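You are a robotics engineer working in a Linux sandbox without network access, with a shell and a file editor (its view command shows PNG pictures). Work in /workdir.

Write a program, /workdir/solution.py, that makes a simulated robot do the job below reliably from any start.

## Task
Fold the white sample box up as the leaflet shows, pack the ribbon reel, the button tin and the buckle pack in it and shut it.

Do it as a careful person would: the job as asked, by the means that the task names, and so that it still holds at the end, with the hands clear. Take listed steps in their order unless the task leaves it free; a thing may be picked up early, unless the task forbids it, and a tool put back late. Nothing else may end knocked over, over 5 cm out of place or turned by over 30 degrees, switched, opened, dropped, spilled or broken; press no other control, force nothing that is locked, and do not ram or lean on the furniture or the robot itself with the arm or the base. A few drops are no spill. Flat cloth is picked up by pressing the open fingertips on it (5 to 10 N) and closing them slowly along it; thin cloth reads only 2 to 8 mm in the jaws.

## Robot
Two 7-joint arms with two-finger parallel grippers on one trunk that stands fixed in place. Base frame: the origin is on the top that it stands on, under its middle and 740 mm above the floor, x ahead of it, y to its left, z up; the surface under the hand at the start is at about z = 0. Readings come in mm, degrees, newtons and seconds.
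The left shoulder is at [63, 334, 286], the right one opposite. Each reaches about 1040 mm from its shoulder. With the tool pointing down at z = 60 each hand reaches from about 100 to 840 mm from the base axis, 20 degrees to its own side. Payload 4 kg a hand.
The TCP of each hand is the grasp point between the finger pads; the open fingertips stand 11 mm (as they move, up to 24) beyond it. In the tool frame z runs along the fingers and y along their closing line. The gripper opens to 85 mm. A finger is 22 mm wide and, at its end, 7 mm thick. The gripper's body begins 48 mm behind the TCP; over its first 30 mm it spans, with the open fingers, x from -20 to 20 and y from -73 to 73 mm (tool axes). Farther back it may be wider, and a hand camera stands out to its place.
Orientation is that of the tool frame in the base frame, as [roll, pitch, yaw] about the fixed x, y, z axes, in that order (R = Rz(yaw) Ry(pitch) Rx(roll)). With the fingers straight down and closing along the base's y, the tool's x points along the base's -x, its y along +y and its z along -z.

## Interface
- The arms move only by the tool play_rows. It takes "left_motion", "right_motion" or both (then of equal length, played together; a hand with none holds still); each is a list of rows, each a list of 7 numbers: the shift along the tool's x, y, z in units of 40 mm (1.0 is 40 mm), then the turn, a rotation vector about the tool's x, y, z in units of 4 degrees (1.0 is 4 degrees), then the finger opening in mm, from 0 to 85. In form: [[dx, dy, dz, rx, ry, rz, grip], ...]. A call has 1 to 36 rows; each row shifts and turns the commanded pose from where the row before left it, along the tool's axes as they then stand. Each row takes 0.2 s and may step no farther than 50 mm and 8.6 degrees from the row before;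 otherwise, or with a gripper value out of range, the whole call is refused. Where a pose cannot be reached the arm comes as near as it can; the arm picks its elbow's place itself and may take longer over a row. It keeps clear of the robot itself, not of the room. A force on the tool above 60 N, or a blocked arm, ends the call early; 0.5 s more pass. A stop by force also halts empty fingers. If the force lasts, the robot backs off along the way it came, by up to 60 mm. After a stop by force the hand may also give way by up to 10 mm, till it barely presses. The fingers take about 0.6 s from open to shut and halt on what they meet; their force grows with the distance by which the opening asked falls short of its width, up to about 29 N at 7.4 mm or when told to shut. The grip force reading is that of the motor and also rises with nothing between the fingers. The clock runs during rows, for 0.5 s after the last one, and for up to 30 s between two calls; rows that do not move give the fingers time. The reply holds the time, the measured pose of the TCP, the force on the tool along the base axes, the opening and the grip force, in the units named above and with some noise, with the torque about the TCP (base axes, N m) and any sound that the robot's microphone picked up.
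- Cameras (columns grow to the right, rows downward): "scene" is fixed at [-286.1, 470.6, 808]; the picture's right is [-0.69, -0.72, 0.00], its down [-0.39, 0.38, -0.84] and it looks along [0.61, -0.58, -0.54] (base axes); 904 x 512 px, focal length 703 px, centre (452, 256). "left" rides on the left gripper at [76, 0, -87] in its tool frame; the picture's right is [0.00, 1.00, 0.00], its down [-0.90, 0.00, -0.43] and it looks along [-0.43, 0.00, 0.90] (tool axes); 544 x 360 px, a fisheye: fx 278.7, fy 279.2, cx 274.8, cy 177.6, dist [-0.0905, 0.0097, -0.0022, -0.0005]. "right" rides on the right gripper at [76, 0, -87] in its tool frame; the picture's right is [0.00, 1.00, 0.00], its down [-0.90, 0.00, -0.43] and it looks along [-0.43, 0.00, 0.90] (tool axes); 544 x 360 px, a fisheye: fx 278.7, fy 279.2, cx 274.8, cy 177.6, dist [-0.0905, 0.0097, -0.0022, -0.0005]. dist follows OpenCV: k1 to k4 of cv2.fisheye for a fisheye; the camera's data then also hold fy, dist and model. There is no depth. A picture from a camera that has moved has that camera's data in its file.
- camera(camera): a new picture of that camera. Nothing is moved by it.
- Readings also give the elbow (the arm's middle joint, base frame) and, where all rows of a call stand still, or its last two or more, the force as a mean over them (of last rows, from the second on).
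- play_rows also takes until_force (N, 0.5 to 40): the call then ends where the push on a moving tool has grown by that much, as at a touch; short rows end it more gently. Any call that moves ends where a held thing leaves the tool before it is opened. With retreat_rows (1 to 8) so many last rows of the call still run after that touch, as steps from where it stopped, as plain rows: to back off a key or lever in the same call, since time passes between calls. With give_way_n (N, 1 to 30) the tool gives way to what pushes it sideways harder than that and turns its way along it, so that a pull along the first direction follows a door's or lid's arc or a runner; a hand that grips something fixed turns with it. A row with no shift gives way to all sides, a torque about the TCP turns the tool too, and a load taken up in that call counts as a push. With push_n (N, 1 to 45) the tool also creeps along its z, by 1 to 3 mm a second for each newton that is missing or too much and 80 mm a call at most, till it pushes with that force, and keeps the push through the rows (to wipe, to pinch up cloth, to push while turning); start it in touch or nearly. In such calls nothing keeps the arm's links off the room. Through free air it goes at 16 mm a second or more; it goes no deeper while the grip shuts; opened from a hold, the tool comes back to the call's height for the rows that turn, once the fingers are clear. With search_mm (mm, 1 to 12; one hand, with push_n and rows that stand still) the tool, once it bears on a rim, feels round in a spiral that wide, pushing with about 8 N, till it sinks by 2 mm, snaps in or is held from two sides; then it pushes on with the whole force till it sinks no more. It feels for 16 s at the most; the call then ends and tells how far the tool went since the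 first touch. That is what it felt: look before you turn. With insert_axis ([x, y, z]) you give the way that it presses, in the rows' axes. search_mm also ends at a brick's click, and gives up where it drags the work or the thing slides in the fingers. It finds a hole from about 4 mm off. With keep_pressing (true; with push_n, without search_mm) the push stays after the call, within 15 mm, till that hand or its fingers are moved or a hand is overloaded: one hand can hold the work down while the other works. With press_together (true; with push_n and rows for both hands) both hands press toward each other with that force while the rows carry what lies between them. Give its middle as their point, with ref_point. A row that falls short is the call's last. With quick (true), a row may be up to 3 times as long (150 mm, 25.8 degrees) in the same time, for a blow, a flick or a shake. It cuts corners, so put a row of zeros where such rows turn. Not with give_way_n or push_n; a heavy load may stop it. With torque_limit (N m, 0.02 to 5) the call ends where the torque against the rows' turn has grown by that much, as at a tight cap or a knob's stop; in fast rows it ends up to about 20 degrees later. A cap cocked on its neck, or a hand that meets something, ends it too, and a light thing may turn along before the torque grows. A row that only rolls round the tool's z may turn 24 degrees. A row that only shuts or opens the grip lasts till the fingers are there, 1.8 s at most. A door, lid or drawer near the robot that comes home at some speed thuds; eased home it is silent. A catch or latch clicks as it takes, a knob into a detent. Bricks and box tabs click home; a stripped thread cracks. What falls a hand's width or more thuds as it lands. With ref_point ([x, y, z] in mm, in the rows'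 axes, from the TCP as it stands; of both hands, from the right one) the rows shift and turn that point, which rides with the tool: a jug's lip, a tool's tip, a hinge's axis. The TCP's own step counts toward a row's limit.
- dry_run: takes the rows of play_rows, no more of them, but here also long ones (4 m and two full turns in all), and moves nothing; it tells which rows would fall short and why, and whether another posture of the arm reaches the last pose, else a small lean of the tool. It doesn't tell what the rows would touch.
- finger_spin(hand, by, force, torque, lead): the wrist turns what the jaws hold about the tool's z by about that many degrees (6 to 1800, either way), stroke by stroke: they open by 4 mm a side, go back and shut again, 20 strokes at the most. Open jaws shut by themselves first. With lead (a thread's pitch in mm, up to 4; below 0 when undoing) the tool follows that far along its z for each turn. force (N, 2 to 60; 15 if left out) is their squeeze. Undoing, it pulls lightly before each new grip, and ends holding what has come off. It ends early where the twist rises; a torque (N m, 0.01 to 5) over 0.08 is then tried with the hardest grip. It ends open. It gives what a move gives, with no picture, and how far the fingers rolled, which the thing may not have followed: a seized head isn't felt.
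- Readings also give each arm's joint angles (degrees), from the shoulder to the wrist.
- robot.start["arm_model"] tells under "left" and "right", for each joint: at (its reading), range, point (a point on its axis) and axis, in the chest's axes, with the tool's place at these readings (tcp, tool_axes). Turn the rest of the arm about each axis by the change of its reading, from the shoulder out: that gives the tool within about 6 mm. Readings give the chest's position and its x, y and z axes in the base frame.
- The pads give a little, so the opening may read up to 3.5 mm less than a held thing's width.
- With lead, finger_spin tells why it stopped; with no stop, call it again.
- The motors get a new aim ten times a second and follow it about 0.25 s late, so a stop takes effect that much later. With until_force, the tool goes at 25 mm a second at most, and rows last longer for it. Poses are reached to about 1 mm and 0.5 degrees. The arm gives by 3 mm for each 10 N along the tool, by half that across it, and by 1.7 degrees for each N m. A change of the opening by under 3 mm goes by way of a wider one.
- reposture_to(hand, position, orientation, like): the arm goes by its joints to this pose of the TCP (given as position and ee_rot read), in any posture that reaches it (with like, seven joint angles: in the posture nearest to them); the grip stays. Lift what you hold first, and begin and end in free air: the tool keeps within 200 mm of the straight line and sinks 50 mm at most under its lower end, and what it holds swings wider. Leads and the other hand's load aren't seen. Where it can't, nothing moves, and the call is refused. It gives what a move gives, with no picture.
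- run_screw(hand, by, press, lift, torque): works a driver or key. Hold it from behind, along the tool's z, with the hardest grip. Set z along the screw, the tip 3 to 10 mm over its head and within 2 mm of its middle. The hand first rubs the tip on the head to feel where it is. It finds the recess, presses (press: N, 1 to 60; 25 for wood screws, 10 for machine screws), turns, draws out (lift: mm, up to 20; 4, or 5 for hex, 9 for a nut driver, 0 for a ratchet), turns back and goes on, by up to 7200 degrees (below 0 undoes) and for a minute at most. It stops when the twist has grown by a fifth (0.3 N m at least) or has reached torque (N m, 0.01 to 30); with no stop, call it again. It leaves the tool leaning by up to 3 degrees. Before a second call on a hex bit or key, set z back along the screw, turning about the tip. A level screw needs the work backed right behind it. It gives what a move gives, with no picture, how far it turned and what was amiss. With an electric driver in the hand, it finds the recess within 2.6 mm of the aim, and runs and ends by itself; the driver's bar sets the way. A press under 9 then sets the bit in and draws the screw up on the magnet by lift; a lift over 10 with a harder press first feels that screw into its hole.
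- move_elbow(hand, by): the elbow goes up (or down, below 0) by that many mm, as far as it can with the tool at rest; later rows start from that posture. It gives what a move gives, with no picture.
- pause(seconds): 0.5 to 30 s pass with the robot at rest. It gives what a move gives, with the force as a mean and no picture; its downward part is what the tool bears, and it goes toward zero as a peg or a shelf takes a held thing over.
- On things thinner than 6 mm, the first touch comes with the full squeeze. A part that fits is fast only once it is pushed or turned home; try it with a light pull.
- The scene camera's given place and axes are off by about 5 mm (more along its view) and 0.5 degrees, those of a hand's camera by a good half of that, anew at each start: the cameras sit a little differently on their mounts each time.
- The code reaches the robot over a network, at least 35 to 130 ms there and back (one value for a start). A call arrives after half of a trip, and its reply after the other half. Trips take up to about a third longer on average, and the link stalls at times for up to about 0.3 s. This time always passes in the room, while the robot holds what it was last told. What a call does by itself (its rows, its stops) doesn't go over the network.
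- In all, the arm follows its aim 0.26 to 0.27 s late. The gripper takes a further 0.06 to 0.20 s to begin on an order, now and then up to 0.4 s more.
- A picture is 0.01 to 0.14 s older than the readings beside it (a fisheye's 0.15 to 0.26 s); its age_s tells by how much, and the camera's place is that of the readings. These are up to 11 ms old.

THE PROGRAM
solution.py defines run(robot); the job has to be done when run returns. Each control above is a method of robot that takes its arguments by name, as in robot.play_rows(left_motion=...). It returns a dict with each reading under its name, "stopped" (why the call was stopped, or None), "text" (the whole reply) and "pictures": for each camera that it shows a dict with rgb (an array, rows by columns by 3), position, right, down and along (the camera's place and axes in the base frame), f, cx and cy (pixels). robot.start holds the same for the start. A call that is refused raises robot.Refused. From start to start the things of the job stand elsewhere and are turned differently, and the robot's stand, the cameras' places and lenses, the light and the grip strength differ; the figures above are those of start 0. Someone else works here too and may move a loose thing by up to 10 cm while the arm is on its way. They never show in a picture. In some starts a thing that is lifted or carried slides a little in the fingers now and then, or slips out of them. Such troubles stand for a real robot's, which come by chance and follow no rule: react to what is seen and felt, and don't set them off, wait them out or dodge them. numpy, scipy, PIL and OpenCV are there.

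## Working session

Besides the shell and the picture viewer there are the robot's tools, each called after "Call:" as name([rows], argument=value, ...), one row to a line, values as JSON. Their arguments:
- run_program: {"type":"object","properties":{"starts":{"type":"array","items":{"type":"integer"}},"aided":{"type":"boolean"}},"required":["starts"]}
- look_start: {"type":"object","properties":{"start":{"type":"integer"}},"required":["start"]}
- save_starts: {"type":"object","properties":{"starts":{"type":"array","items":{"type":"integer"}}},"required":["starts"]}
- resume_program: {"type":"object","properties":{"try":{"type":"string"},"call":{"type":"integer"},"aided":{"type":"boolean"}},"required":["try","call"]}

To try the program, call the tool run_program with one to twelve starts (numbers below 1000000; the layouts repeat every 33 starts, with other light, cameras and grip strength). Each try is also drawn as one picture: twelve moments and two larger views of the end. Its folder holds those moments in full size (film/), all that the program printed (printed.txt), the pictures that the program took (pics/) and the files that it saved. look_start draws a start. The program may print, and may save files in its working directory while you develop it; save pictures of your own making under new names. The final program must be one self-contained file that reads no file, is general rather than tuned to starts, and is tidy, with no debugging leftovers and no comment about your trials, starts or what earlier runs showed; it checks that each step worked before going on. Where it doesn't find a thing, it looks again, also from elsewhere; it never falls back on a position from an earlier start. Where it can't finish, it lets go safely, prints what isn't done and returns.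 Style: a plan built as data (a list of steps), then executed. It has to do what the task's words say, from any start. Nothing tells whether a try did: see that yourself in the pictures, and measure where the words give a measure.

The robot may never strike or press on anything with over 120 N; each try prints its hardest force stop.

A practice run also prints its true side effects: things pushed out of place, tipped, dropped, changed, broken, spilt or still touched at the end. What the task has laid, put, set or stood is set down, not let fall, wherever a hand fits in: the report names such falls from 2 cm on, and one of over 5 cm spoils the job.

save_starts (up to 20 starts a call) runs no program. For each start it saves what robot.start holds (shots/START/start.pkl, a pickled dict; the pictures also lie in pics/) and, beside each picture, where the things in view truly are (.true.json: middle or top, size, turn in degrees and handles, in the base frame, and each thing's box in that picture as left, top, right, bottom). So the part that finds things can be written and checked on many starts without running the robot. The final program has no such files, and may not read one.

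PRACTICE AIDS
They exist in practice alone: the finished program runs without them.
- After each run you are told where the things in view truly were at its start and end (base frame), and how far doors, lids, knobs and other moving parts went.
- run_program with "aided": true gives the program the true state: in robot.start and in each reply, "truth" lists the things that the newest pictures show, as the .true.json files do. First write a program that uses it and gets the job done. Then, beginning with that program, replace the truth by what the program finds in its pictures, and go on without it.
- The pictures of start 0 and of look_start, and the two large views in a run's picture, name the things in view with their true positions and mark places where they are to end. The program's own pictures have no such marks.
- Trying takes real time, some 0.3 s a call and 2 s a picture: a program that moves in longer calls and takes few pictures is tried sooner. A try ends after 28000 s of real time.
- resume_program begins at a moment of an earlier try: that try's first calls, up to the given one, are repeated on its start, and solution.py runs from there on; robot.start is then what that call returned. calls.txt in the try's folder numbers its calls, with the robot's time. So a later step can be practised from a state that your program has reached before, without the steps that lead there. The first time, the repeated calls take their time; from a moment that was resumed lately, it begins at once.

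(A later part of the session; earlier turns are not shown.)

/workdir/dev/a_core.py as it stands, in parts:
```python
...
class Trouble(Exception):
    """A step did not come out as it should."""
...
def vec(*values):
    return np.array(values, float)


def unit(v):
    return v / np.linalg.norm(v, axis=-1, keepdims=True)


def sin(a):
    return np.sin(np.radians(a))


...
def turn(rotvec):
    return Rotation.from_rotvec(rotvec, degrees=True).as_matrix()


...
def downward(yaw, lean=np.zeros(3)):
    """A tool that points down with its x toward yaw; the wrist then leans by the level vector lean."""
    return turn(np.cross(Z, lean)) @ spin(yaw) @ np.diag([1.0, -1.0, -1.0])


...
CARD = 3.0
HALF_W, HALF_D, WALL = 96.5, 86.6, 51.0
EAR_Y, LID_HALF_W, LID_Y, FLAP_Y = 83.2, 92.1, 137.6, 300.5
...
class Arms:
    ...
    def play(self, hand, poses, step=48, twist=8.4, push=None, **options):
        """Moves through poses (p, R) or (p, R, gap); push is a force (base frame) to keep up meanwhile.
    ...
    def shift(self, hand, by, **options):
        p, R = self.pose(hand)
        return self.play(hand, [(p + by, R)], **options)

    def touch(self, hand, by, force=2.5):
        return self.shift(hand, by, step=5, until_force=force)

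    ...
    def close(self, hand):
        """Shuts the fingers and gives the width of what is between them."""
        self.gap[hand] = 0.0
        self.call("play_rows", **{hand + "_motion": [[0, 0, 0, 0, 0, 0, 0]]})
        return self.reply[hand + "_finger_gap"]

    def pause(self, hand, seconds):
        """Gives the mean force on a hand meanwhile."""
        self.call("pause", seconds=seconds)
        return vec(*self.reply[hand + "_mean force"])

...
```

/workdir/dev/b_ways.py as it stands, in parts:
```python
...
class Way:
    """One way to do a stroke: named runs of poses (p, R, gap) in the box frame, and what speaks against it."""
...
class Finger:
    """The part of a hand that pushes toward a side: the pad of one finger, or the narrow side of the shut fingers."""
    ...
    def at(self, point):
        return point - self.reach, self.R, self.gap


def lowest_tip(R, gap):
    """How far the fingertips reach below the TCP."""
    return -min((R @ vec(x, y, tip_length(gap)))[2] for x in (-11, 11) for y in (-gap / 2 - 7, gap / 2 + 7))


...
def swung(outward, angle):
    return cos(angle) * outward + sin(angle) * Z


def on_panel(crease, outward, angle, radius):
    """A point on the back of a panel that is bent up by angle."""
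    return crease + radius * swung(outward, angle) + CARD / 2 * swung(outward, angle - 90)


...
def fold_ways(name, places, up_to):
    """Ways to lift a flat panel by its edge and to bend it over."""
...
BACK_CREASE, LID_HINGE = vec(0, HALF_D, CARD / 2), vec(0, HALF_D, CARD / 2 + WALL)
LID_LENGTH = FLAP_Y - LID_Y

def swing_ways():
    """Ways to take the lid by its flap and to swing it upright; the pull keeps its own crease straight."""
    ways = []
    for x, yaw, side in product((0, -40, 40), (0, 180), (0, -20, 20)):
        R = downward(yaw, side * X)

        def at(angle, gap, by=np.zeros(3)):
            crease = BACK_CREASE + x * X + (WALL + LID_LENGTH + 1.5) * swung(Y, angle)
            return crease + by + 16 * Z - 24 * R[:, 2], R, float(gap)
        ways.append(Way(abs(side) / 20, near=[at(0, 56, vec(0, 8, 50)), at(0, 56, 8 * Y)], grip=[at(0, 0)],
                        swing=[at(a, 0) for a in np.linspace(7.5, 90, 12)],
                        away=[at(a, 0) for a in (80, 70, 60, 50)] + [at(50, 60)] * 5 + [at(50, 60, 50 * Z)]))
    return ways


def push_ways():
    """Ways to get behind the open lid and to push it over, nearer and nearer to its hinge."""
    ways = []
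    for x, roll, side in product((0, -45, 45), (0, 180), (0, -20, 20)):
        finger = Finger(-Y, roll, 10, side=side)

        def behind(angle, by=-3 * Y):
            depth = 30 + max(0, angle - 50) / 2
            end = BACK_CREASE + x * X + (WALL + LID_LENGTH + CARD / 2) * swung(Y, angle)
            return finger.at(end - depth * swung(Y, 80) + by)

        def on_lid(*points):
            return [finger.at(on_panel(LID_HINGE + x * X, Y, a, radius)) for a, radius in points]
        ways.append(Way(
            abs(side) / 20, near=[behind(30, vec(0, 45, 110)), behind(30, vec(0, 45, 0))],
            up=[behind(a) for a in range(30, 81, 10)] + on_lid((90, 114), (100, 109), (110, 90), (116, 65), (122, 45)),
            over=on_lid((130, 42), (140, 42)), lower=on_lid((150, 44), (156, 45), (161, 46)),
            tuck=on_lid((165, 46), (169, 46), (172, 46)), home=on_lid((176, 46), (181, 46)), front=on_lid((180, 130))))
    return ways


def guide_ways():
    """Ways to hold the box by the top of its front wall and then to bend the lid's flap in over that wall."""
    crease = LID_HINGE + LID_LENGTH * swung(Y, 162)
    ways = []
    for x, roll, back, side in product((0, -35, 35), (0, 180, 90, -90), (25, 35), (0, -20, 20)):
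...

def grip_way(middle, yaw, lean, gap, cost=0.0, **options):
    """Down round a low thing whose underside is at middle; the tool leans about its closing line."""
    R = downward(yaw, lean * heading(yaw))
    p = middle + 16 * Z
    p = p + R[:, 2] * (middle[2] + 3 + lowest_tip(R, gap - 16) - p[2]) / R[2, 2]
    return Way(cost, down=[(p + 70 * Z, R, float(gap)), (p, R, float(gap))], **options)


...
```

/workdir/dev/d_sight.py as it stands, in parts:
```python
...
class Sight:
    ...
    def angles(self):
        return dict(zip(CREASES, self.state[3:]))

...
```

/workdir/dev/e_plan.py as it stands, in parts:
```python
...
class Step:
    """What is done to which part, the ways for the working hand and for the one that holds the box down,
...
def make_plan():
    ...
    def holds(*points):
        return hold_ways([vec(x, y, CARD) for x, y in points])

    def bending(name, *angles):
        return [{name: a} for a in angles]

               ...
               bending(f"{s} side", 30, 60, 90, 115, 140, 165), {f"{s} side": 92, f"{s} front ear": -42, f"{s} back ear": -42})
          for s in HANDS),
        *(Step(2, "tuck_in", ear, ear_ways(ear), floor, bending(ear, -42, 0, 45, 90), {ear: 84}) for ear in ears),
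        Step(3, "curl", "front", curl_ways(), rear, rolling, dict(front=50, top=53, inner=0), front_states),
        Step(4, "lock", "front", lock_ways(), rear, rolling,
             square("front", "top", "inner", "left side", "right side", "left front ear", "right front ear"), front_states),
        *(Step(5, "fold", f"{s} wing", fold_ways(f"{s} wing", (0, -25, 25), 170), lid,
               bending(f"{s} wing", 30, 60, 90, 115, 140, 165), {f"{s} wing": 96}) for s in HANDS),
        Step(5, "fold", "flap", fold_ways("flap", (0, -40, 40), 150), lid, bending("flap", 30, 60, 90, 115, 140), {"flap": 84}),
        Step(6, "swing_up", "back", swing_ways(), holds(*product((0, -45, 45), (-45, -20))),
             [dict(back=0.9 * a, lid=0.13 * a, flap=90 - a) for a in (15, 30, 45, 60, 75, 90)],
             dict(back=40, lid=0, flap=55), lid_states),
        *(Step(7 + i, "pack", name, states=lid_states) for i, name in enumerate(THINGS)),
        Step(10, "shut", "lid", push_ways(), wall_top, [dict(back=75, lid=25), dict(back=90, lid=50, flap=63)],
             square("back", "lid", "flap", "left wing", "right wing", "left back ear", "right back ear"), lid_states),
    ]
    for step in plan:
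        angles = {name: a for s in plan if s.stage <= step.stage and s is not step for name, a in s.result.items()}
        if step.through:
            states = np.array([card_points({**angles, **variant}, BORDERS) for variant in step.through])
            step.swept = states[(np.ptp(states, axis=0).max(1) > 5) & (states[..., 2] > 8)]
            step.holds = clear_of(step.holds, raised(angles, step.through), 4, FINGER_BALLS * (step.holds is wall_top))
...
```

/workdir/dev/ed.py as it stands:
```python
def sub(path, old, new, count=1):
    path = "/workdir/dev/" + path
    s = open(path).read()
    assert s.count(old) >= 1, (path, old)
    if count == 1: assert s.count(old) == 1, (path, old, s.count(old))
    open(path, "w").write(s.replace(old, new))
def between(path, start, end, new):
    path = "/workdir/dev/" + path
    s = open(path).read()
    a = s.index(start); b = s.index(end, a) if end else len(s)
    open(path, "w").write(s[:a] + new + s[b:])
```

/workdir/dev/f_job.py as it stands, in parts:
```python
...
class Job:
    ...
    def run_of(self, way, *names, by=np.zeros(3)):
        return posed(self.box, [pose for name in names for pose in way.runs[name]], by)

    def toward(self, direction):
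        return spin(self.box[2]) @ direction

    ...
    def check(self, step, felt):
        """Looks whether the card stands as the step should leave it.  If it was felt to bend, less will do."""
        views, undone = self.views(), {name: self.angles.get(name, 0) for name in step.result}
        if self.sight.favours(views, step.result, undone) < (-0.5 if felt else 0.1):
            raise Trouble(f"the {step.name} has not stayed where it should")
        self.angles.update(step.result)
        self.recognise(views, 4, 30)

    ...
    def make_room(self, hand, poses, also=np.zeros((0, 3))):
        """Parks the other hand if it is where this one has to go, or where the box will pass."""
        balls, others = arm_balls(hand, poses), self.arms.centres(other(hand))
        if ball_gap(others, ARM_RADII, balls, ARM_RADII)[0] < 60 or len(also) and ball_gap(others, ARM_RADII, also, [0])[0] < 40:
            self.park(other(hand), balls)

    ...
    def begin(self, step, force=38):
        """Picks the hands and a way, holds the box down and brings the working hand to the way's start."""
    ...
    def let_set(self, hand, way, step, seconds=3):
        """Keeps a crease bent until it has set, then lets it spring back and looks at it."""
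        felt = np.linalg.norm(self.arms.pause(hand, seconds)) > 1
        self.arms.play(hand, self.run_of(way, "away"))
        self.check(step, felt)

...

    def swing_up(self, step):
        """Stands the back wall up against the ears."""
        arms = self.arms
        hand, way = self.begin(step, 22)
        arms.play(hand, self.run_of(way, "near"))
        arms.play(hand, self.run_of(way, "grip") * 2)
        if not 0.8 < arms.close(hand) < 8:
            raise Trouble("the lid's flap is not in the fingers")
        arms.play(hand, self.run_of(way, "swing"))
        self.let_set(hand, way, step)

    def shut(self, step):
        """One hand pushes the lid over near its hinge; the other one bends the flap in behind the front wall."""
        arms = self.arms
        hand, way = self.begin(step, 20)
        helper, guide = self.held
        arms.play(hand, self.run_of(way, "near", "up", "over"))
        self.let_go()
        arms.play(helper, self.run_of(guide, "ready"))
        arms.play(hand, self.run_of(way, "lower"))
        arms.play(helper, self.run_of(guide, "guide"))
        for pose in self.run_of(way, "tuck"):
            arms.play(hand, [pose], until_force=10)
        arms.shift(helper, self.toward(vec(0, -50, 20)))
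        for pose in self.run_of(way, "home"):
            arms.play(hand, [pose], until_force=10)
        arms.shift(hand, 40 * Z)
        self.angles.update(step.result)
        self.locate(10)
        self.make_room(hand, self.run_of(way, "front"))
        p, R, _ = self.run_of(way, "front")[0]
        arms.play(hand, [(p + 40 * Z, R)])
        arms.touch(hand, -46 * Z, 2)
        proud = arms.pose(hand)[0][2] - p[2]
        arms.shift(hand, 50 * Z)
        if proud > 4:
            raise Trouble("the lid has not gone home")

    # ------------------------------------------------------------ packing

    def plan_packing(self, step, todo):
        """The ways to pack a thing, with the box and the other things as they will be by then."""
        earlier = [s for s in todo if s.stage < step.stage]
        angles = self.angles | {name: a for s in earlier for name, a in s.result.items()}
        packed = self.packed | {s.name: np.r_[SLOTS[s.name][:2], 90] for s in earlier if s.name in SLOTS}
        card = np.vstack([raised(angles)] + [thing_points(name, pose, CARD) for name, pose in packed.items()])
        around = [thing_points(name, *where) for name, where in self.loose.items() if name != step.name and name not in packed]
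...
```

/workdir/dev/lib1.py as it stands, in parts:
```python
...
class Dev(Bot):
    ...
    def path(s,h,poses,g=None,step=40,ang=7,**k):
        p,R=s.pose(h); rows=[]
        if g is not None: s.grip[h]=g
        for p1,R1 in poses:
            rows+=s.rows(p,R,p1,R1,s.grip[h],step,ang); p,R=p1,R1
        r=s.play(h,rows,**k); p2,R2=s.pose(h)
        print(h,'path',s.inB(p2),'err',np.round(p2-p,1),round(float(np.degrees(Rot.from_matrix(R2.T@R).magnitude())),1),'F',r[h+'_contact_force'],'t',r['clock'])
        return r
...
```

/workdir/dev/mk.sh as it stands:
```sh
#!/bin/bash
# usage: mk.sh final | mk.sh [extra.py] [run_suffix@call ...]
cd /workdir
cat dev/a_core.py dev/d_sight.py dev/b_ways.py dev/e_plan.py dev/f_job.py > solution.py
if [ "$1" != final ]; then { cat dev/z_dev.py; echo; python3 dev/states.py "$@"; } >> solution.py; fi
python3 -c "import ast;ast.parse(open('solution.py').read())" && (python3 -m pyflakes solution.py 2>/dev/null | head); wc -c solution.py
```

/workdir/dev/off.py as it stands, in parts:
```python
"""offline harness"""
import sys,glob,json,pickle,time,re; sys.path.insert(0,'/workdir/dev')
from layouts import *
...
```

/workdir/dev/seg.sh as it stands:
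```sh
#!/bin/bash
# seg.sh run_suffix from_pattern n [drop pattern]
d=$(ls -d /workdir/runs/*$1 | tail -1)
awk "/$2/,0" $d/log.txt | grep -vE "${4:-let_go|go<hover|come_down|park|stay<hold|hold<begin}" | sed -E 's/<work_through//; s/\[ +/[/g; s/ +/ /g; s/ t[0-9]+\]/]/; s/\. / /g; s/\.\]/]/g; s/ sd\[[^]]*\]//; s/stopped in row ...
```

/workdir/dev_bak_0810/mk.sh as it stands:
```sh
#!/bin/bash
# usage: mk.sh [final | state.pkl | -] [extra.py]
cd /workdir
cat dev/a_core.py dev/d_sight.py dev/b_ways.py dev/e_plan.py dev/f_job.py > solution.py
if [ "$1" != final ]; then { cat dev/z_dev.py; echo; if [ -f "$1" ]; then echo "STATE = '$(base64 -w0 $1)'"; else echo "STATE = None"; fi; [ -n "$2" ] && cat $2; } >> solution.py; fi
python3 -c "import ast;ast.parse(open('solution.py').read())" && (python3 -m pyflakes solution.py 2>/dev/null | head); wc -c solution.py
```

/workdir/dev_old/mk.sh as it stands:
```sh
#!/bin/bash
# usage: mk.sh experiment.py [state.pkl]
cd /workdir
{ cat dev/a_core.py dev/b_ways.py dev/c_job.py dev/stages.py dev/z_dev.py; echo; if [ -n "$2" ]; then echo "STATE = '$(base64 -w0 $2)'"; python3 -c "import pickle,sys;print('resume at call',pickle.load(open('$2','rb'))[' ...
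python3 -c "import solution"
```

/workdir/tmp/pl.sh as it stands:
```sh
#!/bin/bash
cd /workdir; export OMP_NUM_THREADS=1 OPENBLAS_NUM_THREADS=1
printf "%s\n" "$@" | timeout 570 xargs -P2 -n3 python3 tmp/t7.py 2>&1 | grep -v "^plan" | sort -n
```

```bash
cd /workdir; cp -r dev dev_bak_1400; cat > /tmp/e1.py <<'EOF'
import sys; sys.path.insert(0,'/workdir/dev')
from ed import *
between('b_ways.py', 'def swing_ways():', 'def grip_way(', '''def swing_ways():
    """Ways to take the lid by its flap and to swing it upright; the pull keeps the lid's own crease straight.
    That unbends the flap, so it is bent over once more with the lid laid down."""
    ways = []
    for x, roll, side in product((0, -40, 40), (90, -90), (0, -20, 20)):
        R = Finger(-Y, roll, side=side).R

        def arc(angles, gap, by=np.zeros(3)):
            return [(BACK_CREASE + vec(x, 0, 16) + (WALL + LID_LENGTH + 1.5) * swung(Y, a) + by - 24 * R[:, 2], R, float(gap))
                    for a in angles]
        over = [Finger(-Y, roll, back, gap, side).at(on_panel(vec(x, FLAP_Y, CARD / 2), Y, a, radius))
                for a, radius, back, gap in ((97, 16, 0, 9), (105, 16, 0, 15), (112, 18, 3, 22), (120, 22, 6, 30),
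                                             (130, 27, 10, 36), (141, 31, 10, 36), (152, 32, 10, 36), (162, 32, 10, 36))]
        ways.append(Way(abs(side) / 20, near=arc((35, 25, 12, 0), 64, 7 * Y), grip=arc([0], 0),
                        swing=arc(np.linspace(7, 98, 14), 0), down=arc(np.linspace(91, 0, 14), 0), over=over,
                        away=over[-3:2:-1] + arc((5, 12, 20, 30), 60) + arc([30], 60, 60 * Z)))
    return ways


def push_ways():
    """Ways to get behind the open lid and to push it over.  The hand leans back to get down to the back wall
    as soon as it can, for that has to stand before the lid bends."""
    ways = []
    for x, roll, side, lean in product((0, -45, 45), (0, 180), (0, -20, 20), (40, 30, 20)):
        def finger(angle):
            return Finger(-Y, roll, np.interp(angle, (10, 50, 100, 140), (10, lean, lean, 10)), side=side)

        def behind(angle, by=-3 * Y):
            end = BACK_CREASE + x * X + (WALL + LID_LENGTH + CARD / 2) * swung(Y, angle)
            return finger(angle).at(end + np.interp(angle, (10, 30), (24, 34)) * unit(finger(angle).R[:, 2] * vec(0, 1, 1)) + by)

        def on_lid(*points):
            return [finger(a).at(on_panel(BACK_CREASE + x * X + WALL * swung(Y, min(a, 90)), Y, a, radius)) for a, radius in points]
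        level = 90 - lean
        free = level + (42 if finger(0).R[1, 0] < 0 else 25)
        up = [behind(a) for a in np.linspace(10, level - 3, 6)] + on_lid((level + 4, 120), (level + 11, 70), (free, 66))
        ways.append(Way(
            (abs(side) + free - 75) / 20, near=[behind(10, vec(0, 25, 110)), behind(10, vec(0, 25, 0))],
            up=up + on_lid((min(free + 4, 90), 25), (min(free + 8, 90), -8), (90, -8), (92, 20), (100, 40)),
            over=on_lid(*[(a, 43) for a in (110, 120, 130, 140, 148, 155)]),
            tuck=on_lid((160, 46), (164, 46), (168, 46), (171, 46)), home=on_lid((176, 46), (181, 46)), front=on_lid((180, 130))))
    return ways


def guide_ways():
    """Ways to hold the box by the top of its front wall, with the fingers' side just over the wall's inner
    edge: there it leads the flap in as a shoehorn would."""
    ways = []
    for x, roll, back, side in product((0, -35, 35), (0, 180), (10, 17, 24), (0, -20, 20)):
        p, R, gap = Finger(Y, roll, back, side=side).at(vec(x, -74.5, WALL + CARD + 14 * sin(back)))
        ways.append(Way((back - 10 + abs(side)) / 20, down=[(p - h * R[:, 2], R, gap) for h in (40, 0)]))
    return ways


''')
sub('e_plan.py', '''             [dict(back=0.9 * a, lid=0.13 * a, flap=90 - a) for a in (15, 30, 45, 60, 75, 90)],
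             dict(back=40, lid=0, flap=55), lid_states),''', '''             [dict(back=0.9 * a, lid=0.11 * a, flap=90 - a) for a in range(14, 99, 14)], dict(back=16, lid=0, flap=90), lid_states),''')
sub('e_plan.py', '''[dict(back=75, lid=25), dict(back=90, lid=50, flap=63)],''', '''bending("back", 40, 65) + [dict(back=90, lid=a) for a in (0, 20, 35, 50)],''')
between('f_job.py', '    def swing_up(self, step):', '    # ------------------------------------------------------------ packing', '''    def swing_up(self, step):
        """Stands the back wall up against the ears until its crease has set."""
        arms = self.arms
        hand, way = self.begin(step, 22)
        arms.play(hand, self.run_of(way, "near"))
        arms.play(hand, self.run_of(way, "grip") * 2)
        if not 0.8 < arms.close(hand) < 8:
            raise Trouble("the lid's flap is not in the fingers")
        arms.play(hand, self.run_of(way, "swing"))
        arms.pause(hand, 3)
        if arms.reply[hand + "_finger_gap"] < 0.8:
            raise Trouble("the lid's flap slipped from the fingers")
        arms.play(hand, self.run_of(way, "down"))
        arms.play(hand, self.run_of(way, "over"), step=6)
        self.let_set(hand, way, step, 4)

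    def shut(self, step):
        """One hand pushes the lid over near its hinge; the other one holds the box and leads the flap in."""
        arms = self.arms
        hand, way = self.begin(step, 20)
        arms.play(hand, self.run_of(way, "near", "up"))
        arms.play(hand, self.run_of(way, "over"))
        for pose in self.run_of(way, "tuck"):
            arms.play(hand, [pose], until_force=10)
        helper, self.held = self.held[0], None
        p, R = arms.pose(helper)
        arms.play(helper, [(p + self.toward(by), R) for by in (vec(0, -3, 12), vec(0, -50, 45))])
        for pose in self.run_of(way, "home"):
            arms.play(hand, [pose], until_force=10)
        arms.shift(hand, 40 * Z)
        self.angles.update(back=50, lid=50)
        self.check(step, False)
        self.make_room(hand, self.run_of(way, "front"))
        p, R, _ = self.run_of(way, "front")[0]
        arms.play(hand, [(p + 40 * Z, R)])
        arms.touch(hand, -46 * Z, 2)
        proud = arms.pose(hand)[0][2] - p[2]
        arms.shift(hand, 50 * Z)
        if proud > 4:
            raise Trouble("the lid has not gone home")

''')
EOF
python3 /tmp/e1.py; cat dev/ed.py dev/off.py; cat tmp/t7.py; dev/mk.sh
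```

```text
def sub(path, old, new, count=1):
    path = "/workdir/dev/" + path
    s = open(path).read()
    assert s.count(old) >= 1, (path, old)
    if count == 1: assert s.count(old) == 1, (path, old, s.count(old))
    open(path, "w").write(s.replace(old, new))
def between(path, start, end, new):
    path = "/workdir/dev/" + path
    s = open(path).read()
    a = s.index(start); b = s.index(end, a) if end else len(s)
    open(path, "w").write(s[:a] + new + s[b:])
"""offline harness"""
import sys,glob,json,pickle,time,re; sys.path.insert(0,'/workdir/dev')
from layouts import *
for f in ('a_core','d_sight','b_ways','e_plan'): exec(open(f'/workdir/dev/{f}.py').read())
np.set_printoptions(precision=1,suppress=True,linewidth=200)
def data(f):
    c=json.load(open(f[:-4]+'.json')); c['rgb']=np.ascontiguousarray(cv2.imread(f)[...,::-1]); return c
CAM_AT=vec(76,0,-87); CAM_AX=np.array([[0,1,0],[-0.903,0,-0.43],[-0.43,0,0.903]])
def tool_of(c):
    R=np.array([c[k] for k in ('right','down','along')]).T@CAM_AX
    return vec(*c['position'])-R@CAM_AT,R
def balls_of(tools,gap=85):
    out=[FIXED_BALLS]
    for h,(p,R) in tools.items():
        out.append(np.c_[arm_centres(h,hand_centres(p[None],R[None],gap),posture(h,p[None],R[None])[1])[0],ARM_RADII])
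    return np.vstack(out)
def survey_views(n):
    fs=sorted(glob.glob(f'/workdir/runs/048_start{n}/pics/*.png')); cs=[(f[:-4].split('_')[-1],data(f)) for f in fs]
    tools={h:tool_of(c) for h,c in cs[:2]}; views=[]
    for i,(h,c) in enumerate(cs):
        if i==3: tools['right']=tool_of(cs[6][1])
        if h in HANDS: tools[h]=tool_of(c)
        views.append(View(h,c,balls_of(tools)))
    return views
def true_pose(T):
    b=T['white sample box']; pts=[(vec(0,0),vec(*b['centre'][:2]))]
    for k,(x,y) in {'lid':(0,219.05),'lid flap':(0,322),'inner wall':(0,-169.5),'right side':(122.25,0),'left side':(-122.25,0),'front wall':(0,-112.1),'back wall':(0,112.1),'wall top':(0,-141)}.items():
        if 'white sample box '+k in T: pts.append((vec(x,y),vec(*T['white sample box '+k]['centre'][:2])))
    a,c=(np.array(v) for v in zip(*pts)); A=(a-a.mean(0))@vec(1,0)+1j*((a-a.mean(0))@vec(0,1)); C=(c-c.mean(0))@np.array([1,1j])
    yaw=np.degrees(np.angle((C*A.conj()).sum())) if len(a)>2 else b['yaw']
    return vec(*(c.mean(0)-spin(yaw)[:2,:2]@a.mean(0)),yaw)
def diff(a,b): return vec(a[0]-b[0],a[1]-b[1],wrap(a[2]-b[2]))
SURVEYS=(33,34,35,36,38,42,43,47,49,50,55,64)
ROOMS=(0,1,2,3,5,9,10,14,16,17,22,31)
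def load_room(n):
    d=pickle.load(open(f'/workdir/tmp/room{n}.pkl','rb')); return Room(d['table'],d['leaflet'],d['board'],d['clutter']),d
def draw_room(room,boxes=(),label='',scale=3.0,pts=()):
    nx,ny=int(800/scale),int(460/scale)
    G=place(room.table,np.mgrid[-nx:nx,-ny:ny,:1][...,0].transpose(1,2,0)*scale)
    im=np.dstack([room.look_up(room.plan,G),room.look_up(room.space,G+20*Z),room.look_up(room.space,G+120*Z)]).transpose(1,0,2)[::-1]
    im=np.ascontiguousarray((np.clip(im,0,8)*20+70).astype(np.uint8))
    px=lambda p:(unplace(room.table,p)[...,:2]/scale*vec(1,-1)+vec(nx,ny))
    cv2.polylines(im,[px(place(room.table,np.c_[TABLE,np.zeros(4)])).astype(np.int32)],True,(0,0,0))
    for h in HANDS:
        cv2.circle(im,tuple(px(SHOULDER[h]).astype(int)),int(715/scale),(0,140,0) if h=='left' else (160,0,160)); cv2.putText(im,h[0].upper(),tuple(px(SHOULDER[h]).astype(int)+[-5,5]),0,0.5,(255,255,255),2)
    cv2.arrowedLine(im,tuple(px(vec(0,0,0)).astype(int)),tuple(px(vec(120,0,0)).astype(int)),(0,0,0))
    for pose,col in boxes:
        for name,(*_,o) in PANELS.items(): cv2.polylines(im,[px(place(pose,np.c_[o,np.zeros(len(o))])).astype(np.int32)],True,col,2 if name=='floor' else 1)
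    for p,col in pts: cv2.circle(im,tuple(px(vec(p[0],p[1],0)).astype(int)),1,col,-1)
    cv2.putText(im,label,(5,ny*2-6),0,0.55,(0,0,255),2)
    return im
def sheet(tiles,k=3,f='/workdir/tmp/col.png'):
    while len(tiles)%k: tiles.append(tiles[0]*0)
    cv2.imwrite(f,np.vstack([np.hstack(tiles[i:i+k]) for i in range(0,len(tiles),k)]))
def run_dir(suffix): return sorted(glob.glob(f'/workdir/runs/*{suffix}'))[-1]
def look_files(d):
    calls=[int(l.split()[0]) for l in open(d+'/calls.txt') if 'camera' in l]
    fs=[f for f in sorted(glob.glob(d+'/pics/*.png'),key=lambda f:int(f.split('/')[-1].split('_')[0])) if '/000_' not in f]
    return dict(zip(calls[-len(fs):],fs))
def load_looks(suffix):
    d=run_dir(suffix); return d,pickle.load(open(d+'/looks.pkl','rb')),look_files(d)
def views_of(l,files): return [View(c,data(files[k]),b) for c,k,b in zip(l['cams'],l['calls'],l['balls'])]
def room_of(d): return Room(*pickle.load(open(sorted(glob.glob(d+'/state*.pkl'))[0],'rb'))['room'])
def sight_of(l,true=False,room=None):
    s=Sight(); s.room=room; s.state,s.spread,s.table_green=l['state'].copy(),l['spread'].copy(),l['green']
    if true:
        for n in CREASES:
            if n in l['T']: s.state[3+CREASES.index(n)]=l['T'][n]['now']
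    return s
exec(open('/workdir/dev/off.py').read())
t=time.time(); PLAN=make_plan(); print('plan',time.time()-t,[(s.name,len(s.ways),len(s.holds)) for s in PLAN])
def simulate(n,room,d,draw=True):
    t0=time.time(); pose=d['box'].copy(); angles={}; todo=list(PLAN); rnd=np.random.default_rng(0); log=[]; boxes=[(pose,(0,0,0))]; pts=[]
    final={k:a for s in PLAN if s.stage<7 for k,a in s.result.items()}
    names=list(THINGS)
    for s in todo:
        if s.action=='pack':
            i=names.index(s.name)
            around=np.vstack([vec(0,0,-999)]+[thing_points(k,d['things'][k],9) for k in names[i+1:]])
            card=np.vstack([raised(final)]+[thing_points(k,vec(*SLOTS[k][:2],90),3) for k in names[:i]])
            s.ways=carry_ways(s.name,d['things'][s.name],9,around,card,room)
    fresh=True
    while todo:
        stage=[s for s in todo if s.stage==todo[0].stage]
        costs=[choose(s,pose,room)[0] for s in stage]; k=int(np.argmin(costs))
        walls=bool(wall_ways(angles))
        first=walls and fresh
        if costs[k]>(5 if walls else 8) or (first and worth(todo,pose,room)<len(todo)*(GAIN-3)):
            fresh=not walls
            legs=best_slide(todo,pose,angles,room,rnd)
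            if legs:
                pose=legs[-1][2][-1]+rnd.normal(size=3)*vec(2,2,0.7); boxes.append((pose,[(255,0,0),(0,160,0),(0,0,255),(200,0,200),(0,150,200)][(len(boxes)-1)%5])); log.append('>>'+''.join(h[0].upper()+str(len(p)) for h,g,p in legs))
                pts+=[(p,boxes[-1][1]) for *_,P in legs for p in P]
                costs=[choose(s,pose,room)[0] for s in stage]; k=int(np.argmin(costs))
            if not np.isfinite(costs[k]):
                if legs and len(log)<40: continue
                log.append('STUCK '+str(stage[k])+str(len(stage[k].ways))); break
        fresh=fresh and not walls
        log.append(''.join(w[0] for w in stage[k].name.split())+f'{costs[k]:.0f}'); angles.update(stage[k].result); todo.remove(stage[k])
    print(n,f'{time.time()-t0:.0f}s',' '.join(log),flush=True)
    return draw_room(room,boxes,str(n),pts=pts)
if __name__=='__main__':
    for n in map(int,sys.argv[1:]):
        room,d=load_room(n); cv2.imwrite(f'tmp/plan{n}.png',simulate(n,room,d))
105274 solution.py
```

```bash
cd /workdir; cat dev/states.py; dev/mk.sh 064_start33@320 064_start36@365; ls runs/064_start36/state*| tr '\n' ' '; grep -E "^==" runs/064_start36/log.txt | cut -c1-60 | sed -n 10,20p; time tmp/pl.sh 0 2 3 9 10 14 2>&1 | tail -30
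```

```text
import sys, glob, base64
S, extra = {}, ""
for a in sys.argv[1:]:
    if a.endswith(".py"): extra += open(a).read()
    elif "@" in a:
        suf, c = a.split("@"); d = sorted(glob.glob(f"/workdir/runs/*{suf}"))[-1]
        t = [float(l.split()[1]) for l in open(d + "/calls.txt") if l.split()[0] == c][0]
        S[t] = base64.b64encode(open(f"{d}/state{int(c):04d}.pkl", "rb").read()).decode()
print("STATE =", repr(S)); print(extra)
105262 solution.py
runs/064_start36/state0015.pkl runs/064_start36/state0045.pkl runs/064_start36/state0089.pkl runs/064_start36/state0102.pkl runs/064_start36/state0114.pkl runs/064_start36/state0139.pkl runs/064_start36/state0181.pkl runs/064_start36/state0228.pkl runs/064_start36/state0241.pkl runs/064_start36/state0269.pkl runs/064_start36/state0303.pkl runs/064_start36/state0340.pkl runs/064_start36/state0364.pkl runs/064_start36/state0392.pkl runs/064_start36/state0413.pkl runs/064_start36/state0432.pkl runs/064_start36/state0450.pkl runs/064_start36/state0491.pkl runs/064_start36/state0532.pkl runs/064_start36/state0574.pkl runs/064_start36/state0618.pkl runs/064_start36/state0625.pkl == lock: front at call 228, box [274.2 283.7 -40.6]
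== lock: front at call 241, box [274.5 283.4 -40.5]
== fold: left wing at call 269, box [275.1 282.9 -40.4]
== fold: right wing at call 303, box [279.2 292.1 -41.2]
== fold: flap at call 340, box [279.1 296.2 -40. ]
== swing up: back at call 364, box [276.9 296.9 -40.1]
== pack: ribbon reel at call 392, box [278.8 293.9 -40.5]
== pack: button tin at call 413, box [277.2 291.8 -40.7]
== pack: buckle pack at call 432, box [276.3 291.7 -40.8]
== shut: lid at call 450, box [276.8 291.6 -40.8]
== shut: lid at call 491, box [236.3 249.2 -52.2]
0 49s rs1 >>R39 ls1 lfe1 lbe1 rfe1 rbe2 f1 f1 lw1 f2 rw2 b1 rr2 bt2 bp0 l1
2 25s rs4 >>L6 ls2 rbe1 lfe1 rfe1 >>L24 lbe1 f3 f3 >>R19 lw2 f2 rw2 b1 rr2 bt2 bp2 l2
3 14s ls2 >>L3 rs1 rfe1 lbe2 lfe2 >>L35 rbe4 f1 f1 lw1 rw2 f2 b1 rr2 bt2 bp2 l1
9 12s ls3 >>L19R13R2R21 rs2 lfe1 rfe2 >>R37 lbe1 rbe4 f4 >>L9 f2 f2 lw2 rw2 b1 rr2 bt2 bp2 l2
10 21s >>R3 rs2 >>L21 ls1 rfe1 rbe1 lbe3 >>R24 lfe2 f3 f3 f3 >>R29 rw3 lw4 b1 rr0 bt2 bp5 l2
14 31s rs5 >>L9 ls3 rbe1 rfe5 >>L11 lbe5 >>R29L7 lfe2 f4 f2 f2 >>R29 rw2 >>R23 lw4 b1 rr2 bt0 bp0 l1Traceback (most recent call last):
  File "/workdir/dev/states.py", line 8, in <module>
    S[t] = base64.b64encode(open(f"{d}/state{int(c):04d}.pkl", "rb").read()).decode()
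                            ~~~~^^^^^^^^^^^^^^^^^^^^^^^^^^^^^^^^^^^^
FileNotFoundError: [Errno 2] No such file or directory: '/workdir/runs/064_start36/state0365.pkl'

real	1m34.032s
user	2m39.120s
sys	0m2.948s
```

```bash
cd /workdir; dev/mk.sh 064_start33@320 064_start36@364
```

```text
335246 solution.py
```

Call:
resume_program(try="064_start36", call=364, aided=true)

```text
start 36: the program ran to its end; ended at 815 s after 220 calls; force stops 0; side effects: none; picture: runs/065_start36/film.png
truly, at the start (base frame, mm): white sample box middle [295.0, 423.0, 2.0], turned 140.0 degrees; ribbon reel middle [529.0, 639.0, 19.0], turned -120.0 degrees; white sample box inside top [294.0, 422.0, 3.0], turned 140.0 degrees; button tin middle [602.0, 596.0, 18.0], turned -120.0 degrees; buckle pack middle [687.0, 546.0, 18.0], turned -120.0 degrees; white sample box inner wall middle [404.0, 552.0, 2.0], turned to -0.0 degrees (shut 90.0, open 0.0); white sample box wall top middle [386.0, 531.0, 2.0], turned to -0.0 degrees (shut 90.0, open 0.0); sample box leaflet middle [533.0, 175.0, 133.0], turned -138.0 degrees; white sample box front wall middle [368.0, 509.0, 2.0], turned to -0.0 degrees (shut 90.0, open 0.0); white sample box left front ear middle [461.0, 430.0, 2.0], turned to -0.0 degrees (shut 90.0, open 0.0); trimmings board middle [611.0, 591.0, 5.0], turned -120.0 degrees; white sample box right front ear middle [274.0, 588.0, 2.0], turned to -0.0 degrees (shut 90.0, open 0.0); white sample box left lid wing middle [237.0, 181.0, 2.0], turned to 0.0 degrees (shut 90.0, open 0.0); white sample box left side middle [388.0, 344.0, 2.0], turned to 0.0 degrees (shut 90.0, open 0.0); white sample box left back ear middle [316.0, 259.0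, 2.0], turned to 0.0 degrees (shut 90.0, open 0.0); white sample box right side middle [202.0, 502.0, 2.0], turned to 0.0 degrees (shut 90.0, open 0.0)
truly, at the end (base frame, mm): white sample box middle [244.0, 251.0, 2.0], turned -41.0 degrees; ribbon reel middle [529.0, 639.0, 19.0], turned -120.0 degrees; white sample box inside top [245.0, 252.0, 3.0], turned -41.0 degrees; button tin middle [602.0, 596.0, 18.0], turned -120.0 degrees; buckle pack middle [687.0, 546.0, 18.0], turned -120.0 degrees; white sample box lid flap middle [451.0, 489.0, 33.0], turned to 36.2 degrees (shut 90.0, open 0.0); white sample box right side middle [317.0, 187.0, 27.0], turned to 89.1 degrees (shut 90.0, open 0.0); white sample box left lid wing middle [321.0, 476.0, 30.0], turned to 98.0 degrees (shut 90.0, open 0.0); white sample box wall top middle [189.0, 188.0, 53.0], turned to 88.2 degrees (shut 90.0, open 0.0); sample box leaflet middle [533.0, 175.0, 133.0], turned -138.0 degrees; white sample box right back ear middle [353.0, 272.0, 27.0], turned to 82.0 degrees (shut 90.0, open 0.0); white sample box lid middle [388.0, 416.0, 10.0], turned to 5.8 degrees (shut 90.0, open 0.0); white sample box inner wall middle [191.0, 191.0, 28.0], turned to 91.0 degrees (shut 90.0, open 0.0); white sample box front wall middle [187.0, 186.0, 27.0], turned to 89.4 degrees (shut 90.0, open 0.0); white sample box right lid wing middle [456.0, 358.0, 30.0], turned to 95.8 degrees (shut 90.0, open 0.0); white sample box left back ear middle [249.0, 362.0, 27.0], turned to 81.1 degrees (shut 90.0, open 0.0)
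truly, parts that move: white sample box inner wall turns from 90 (shut) to 0 (open) degrees: -0 at the start, -1.6 to 108.3 on the way, 91 at the end; white sample box wall top turns from 90 (shut) to 0 (open) degrees: -0 at the start, -0 to 94.1 on the way, 88.2 at the end; white sample box front wall turns from 90 (shut) to 0 (open) degrees: -0 at the start, -0 to 90.7 on the way, 89.4 at the end; white sample box left front ear turns from 90 (shut) to 0 (open) degrees: -0 at the start, -76.8 to 147 on the way, 89.6 at the end; white sample box right front ear turns from 90 (shut) to 0 (open) degrees: -0 at the start, -78.3 to 141.9 on the way, 89.6 at the end; white sample box left lid wing turns from 90 (shut) to 0 (open) degrees: 0 at the start, 0 to 169.2 on the way, 98 at the end; white sample box left side turns from 90 (shut) to 0 (open) degrees: 0 at the start, 0 to 160.4 on the way, 89.1 at the end; white sample box left back ear turns from 90 (shut) to 0 (open) degrees: 0 at the start, -76.7 to 143.8 on the way, 81.1 at the end
Stopped: the back has not stayed where it should.  Not done: swing up: back, pack: ribbon reel, pack: button tin, pack: buckle pack, shut: lid.
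calls 584 t815 cpu24 slides 0 maxerr 3.6 short 0; 394:backs:the back has not stayed where it should; 431:backs:the back has not stayed where it should; 468:backs:the back has not stayed where it should; 506:backs:the back has not stayed where it should; 544:backs:the back has not stayed where it should; 579:backs:the back has not stayed where it should
```

```bash
cd /workdir; D='let_go|go<hover|come_down|park|stay<hold|hold<begin|reach<|touch<lift|begin<|raise_el|fit@|search|likeliest'; W=170 dev/seg.sh 065_start36 "== swing" 34 "$D"
```

```text
== swing up: back at call 364, box [276.9 296.9 -40.1]
 DRY every row is in reach
 [383] swing_up L[38.9 308.4 41.8] F[-0 -0.3 0.5] g64 H22 | 
 [384] swing_up L[40.3 301.6 42 ] F[-1 -2.1 2.9] g3 H21 | flap=90
 [385] close<swing_up L[40.4 301.7 42 ] F[-0.8 -2.7 2.3] g3 H22 | 
 [386] swing_up L[40.3 56.9 253.3] F[2 1.3 -3.5] g3 H21 | inner=88 top=91 lbe=88 lid=30 flap=-15 back=74 tilt2
 [387] pause<swing_up L[39.4 57.3 252.9] F[2 1.3 -3.7] g3 H22 | 
 [388] swing_up L[40.5 302.4 42.5] F[-0.8 -2.6 1.5] g3 H20 | lid=0 flap=89
 [389] swing_up L[41 258.9 40 ] F[-0.6 3.4 1.6] g37 E66/32 H23 | flap=157
 [390] pause<let_set L[40.9 258.6 39.5] F[0.5 3 2 ] g37 E67/32 H23 | 
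 [391] let_set<swing_up L[40.4 272.4 207.4] F[-1.2 0.8 -0.6] g60 H23 | lbe=82 flap=90 back=2
 favours -0.62
!! swing_up: Trouble the back has not stayed where it should
 [395] release L[40.4 272.4 207.4] F[-0 -0 0.1] g60 H22 | 
== swing up: back at call 403, box [276.4 291.8 -40.9]
 [420] swing_up L[42.1 309.3 42.8] F[0.4 0.8 -0.5] g64 H21 | 
 [421] swing_up L[39.9 301.3 41.8] F[0.2 -1.3 1 ] g3 H22 | flap=85
 [422] close<swing_up L[39.8 301.4 41.7] F[-0.6 -2.3 0.3] g3 H22 | 
 [423] swing_up L[38.7 55.8 254.5] F[2.9 2 -3.3] g3 H23 | lid=22 flap=-14 back=76 rbe=88 tilt6
 [424] pause<swing_up L[38.3 57.1 254.1] F[2.3 1.3 -3.6] g3 H22 | tilt6
 [425] swing_up L[41.9 303.4 42.7] F[-0.9 2.7 0.5] g3 H22 | lid=4 flap=85
 [426] swing_up L[41.5 269.3 41.9] F[2.5 19.1 1.4] g39 H23 | rbe=82 box[265 284 -42]
 [427] pause<let_set L[41.4 269.1 42.1] F[2.2 18.5 1.9] g39 H23 | 
 [428] let_set<swing_up L[39.7 265.4 204 ] F[0.3 -0.4 -0.2] g61 H24 | flap=30 back=2
 favours -0.88
!! swing_up: Trouble the back has not stayed where it should
 [432] release L[39.8 265.4 204.4] F[0.1 0.4 0.3] g61 H23 | 
== swing up: back at call 440, box [263.6 286.4 -42.3]
 [457] swing_up L[-0.7 310.1 40.6] F[0.1 -0.2 -0.7] g65 H22 | 
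 [458] swing_up L[0.3 300.3 41.7] F[-0.5 -1.8 -0.1] g3 H22 | lid=-0 flap=89
 [459] close<swing_up L[0.3 300.3 41.7] F[-0.5 -2.6 0.5] g3 H22 | 
 [460] swing_up L[0.4 57.3 255 ] F[2.3 1.5 -3.3] g3 H21 | inner=90 top=89 lbe=89 lid=23 flap=-13 back=79 rbe=89
 [461] pause<swing_up L[-0 57.6 254.5] F[2.2 1.4 -3.5] g3 H21 | 
 [462] swing_up L[1.5 301.1 44.4] F[-2.4 -4.3 1 ] g3 H23 | lbe=82 lid=1 flap=89
```

```bash
cd /workdir; cat > /tmp/e2.py <<'EOF'
import sys; sys.path.insert(0,'/workdir/dev')
from ed import *
between('b_ways.py', 'def swing_ways():', 'def push_ways(', '''def swing_ways():
    """Ways to take the lid by its flap and to swing it up.  The pull keeps the lid's own crease straight, and
    the hand tilts along so that the flap keeps its bend."""
    ways = []
    for x, yaw, side, most in product((0, -40, 40), (0, 180), (0, -20, 20), (42, 32, 22)):
        def arc(angles, gap, by=np.zeros(3)):
            tilts = turn(np.outer(np.minimum(angles, most), X))
            return [(BACK_CREASE + x * X + (WALL + LID_LENGTH + 1.5) * swung(Y, a) + by + 16 * tilt[:, 2] - 24 * R[:, 2], R, float(gap))
                    for a, tilt, R in zip(angles, tilts, tilts @ downward(yaw, side * X))]
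        ways.append(Way(abs(side) / 20 + (42 - most) / 7, near=arc([0], 60, vec(0, 5, 130)) + arc([0], 60, 5 * Y), grip=arc([0], 0),
                        swing=arc(np.linspace(7, 66, 10), 0), away=arc((55, 45), 0) + arc([45] * 5, 60) + arc([45], 60, 50 * Z)))
    return ways


''')
sub('b_ways.py', '''            over=on_lid(*[(a, 43) for a in (110, 120, 130, 140, 148, 155)]),
            tuck=on_lid((160, 46), (164, 46), (168, 46), (171, 46)), home''', '''            over=on_lid(*[(a, 43) for a in (110, 120, 130, 138, 145)]), lower=on_lid((152, 44), (158, 45)),
            tuck=on_lid((163, 46), (167, 46), (171, 46)), home''')
between('b_ways.py', 'def guide_ways():', 'def grip_way(', '''def guide_ways():
    """Ways to hold the box by the top of its front wall, and then to set the fingers' side just beyond that
    wall's inner edge, where it leads the flap in as a shoehorn would."""
    ways = []
    for x, roll, back, side in product((0, -35, 35), (0, 180), (25, 35), (0, -20, 20)):
        R, finger = Finger(Y, roll, back, side=side).R, Finger(Y, roll, 8, side=side)
        hold = vec(x, -83, WALL + CARD + lowest_tip(R, 0)) - R[:, 2] * vec(24, 24, 0)
        ways.append(Way((back - 25 + abs(side)) / 20, down=[(hold - h * R[:, 2], R, 0.0) for h in (40, 0)],
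                        ready=[(hold + by, R, 0.0) for by in (vec(0, -2, 12), vec(0, -30, 25))] + [finger.at(vec(x, -125, 70))],
                        guide=[finger.at(vec(x, y, z)) for y, z in ((-105, 72), (-92, 69), (-82, 65), (-73, 61))]))
    return ways


''')
sub('e_plan.py', '''        Step(6, "swing_up", "back", swing_ways(), holds(*product((0, -45, 45), (-45, -20))),
             [dict(back=0.9 * a, lid=0.11 * a, flap=90 - a) for a in range(14, 99, 14)], dict(back=16, lid=0, flap=90), lid_states),''',
'''        Step(6, "swing_up", "back", swing_ways(), holds(*product((0, -45, 45), (-35, -10))),
             bending("back", 17, 34, 51, 68), dict(back=17, lid=0, flap=80), lid_states),''')
sub('e_plan.py', '''fold_ways("flap", (0, -40, 40), 150), lid, bending("flap", 30, 60, 90, 115, 140), {"flap": 84}),''',
 '''fold_ways("flap", (0, -40, 40), 170), lid, bending("flap", 30, 60, 90, 115, 140, 165), {"flap": 96}),''')
sub('e_plan.py', '''[dict(back=90, lid=a) for a in (0, 20, 35, 50)],''', '''[dict(back=90, lid=a, flap=68) for a in (0, 20, 35, 52)],''')
sub('f_job.py', '''        """Stands the back wall up against the ears until its crease has set."""''', '''        """Bends the back wall up, with the lid."""''')
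sub('f_job.py', '''        arms.pause(hand, 3)
        if arms.reply[hand + "_finger_gap"] < 0.8:
            raise Trouble("the lid's flap slipped from the fingers")
        arms.play(hand, self.run_of(way, "down"))
        arms.play(hand, self.run_of(way, "over"), step=6)
        self.let_set(hand, way, step, 4)
''', '''        self.let_set(hand, way, step)
''')
sub('f_job.py', '''        for pose in self.run_of(way, "tuck"):
            arms.play(hand, [pose], until_force=10)
        helper, self.held = self.held[0], None
        p, R = arms.pose(helper)
        arms.play(helper, [(p + self.toward(by), R) for by in (vec(0, -3, 12), vec(0, -50, 45))])
''', '''        (helper, guide), self.held = self.held, None
        arms.play(helper, self.run_of(guide, "ready"))
        arms.play(hand, self.run_of(way, "lower"))
        arms.play(helper, self.run_of(guide, "guide"))
        for pose in self.run_of(way, "tuck"):
            arms.play(hand, [pose], until_force=10)
        arms.play(helper, self.run_of(guide, "ready")[-1:])
''')
EOF
python3 /tmp/e2.py; dev/mk.sh;  time tmp/pl.sh 0 2 3 9 10 14 2>&1 | tail -30; grep -E "^  \[[0-9]+ t[0-9]+\] let_go<shut" runs/064_start33/log.txt | head -4
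```

```text
105103 solution.py
0 52s rs1 >>R9 ls1 lfe1 rbe1 rfe1 lbe1 f1 f1 f2 rw2 lw2 b1 rr2 bt2 bp0 l0
2 32s rs4 >>L6 ls2 rbe1 lfe1 rfe1 >>L24 lbe1 f3 f3 >>R19 rw2 f3 lw4 >>R17 b1 rr0 bt0 bp0 l0
3 21s ls2 >>L4 rs1 rfe1 lbe3 >>L23 rbe2 lfe4 f2 f2 >>R14 lw2 f2 rw3 b2 >>R11 rr0 bt0 bp0 l0
9 16s ls3 >>L19R13R2R22 rs2 lfe1 rfe2 >>R35R5 lbe1 rbe4 f4 >>R26R10 f2 lw3 f3 rw3 >>R33R3 b1 rr0 bt0 bp0 l0
10 23s >>R3 rs2 >>L22 ls1 rfe1 rbe1 lbe3 >>R22 lfe2 f2 f2 f4 >>R27 rw2 lw4 b1 rr0 bt2 bp5 l1
14 44s rs5 >>L7 ls2 rbe1 >>L7 rfe1 >>R44L11 lbe1 lfe2 >>R21R19 f2 f2 f2 >>R16 lw3 >>R29R7 rw1 b2 rr2 bt0 bp0 l0
  [428 t593] let_go<shut L[-31.8 -98.8 102.6] F[ 0.2 -0.7  0.9] g0 E159/34 | lbe=90
  [429 t594] let_go<shut L[ -32.5 -123.7  110.5] F[-0.5 -0.3  0.1] g0 E174/34 | 
  [471 t651] let_go<shut L[ 35.7 -99.7 101. ] F[-0.6 -0.1  0.1] g0 E214/46 | rw=105 lid=59 back=69 lbe=114 lw=106 box[ 403. -112. -158.]
  [472 t652] let_go<shut L[  36.8 -127.2  109.1] F[-0.9 -1.  -0.9] g0 E218/45 | rw=103 rbe=100 lbe=98 lw=104
real	1m50.767s
user	3m14.633s
sys	0m3.254s
```

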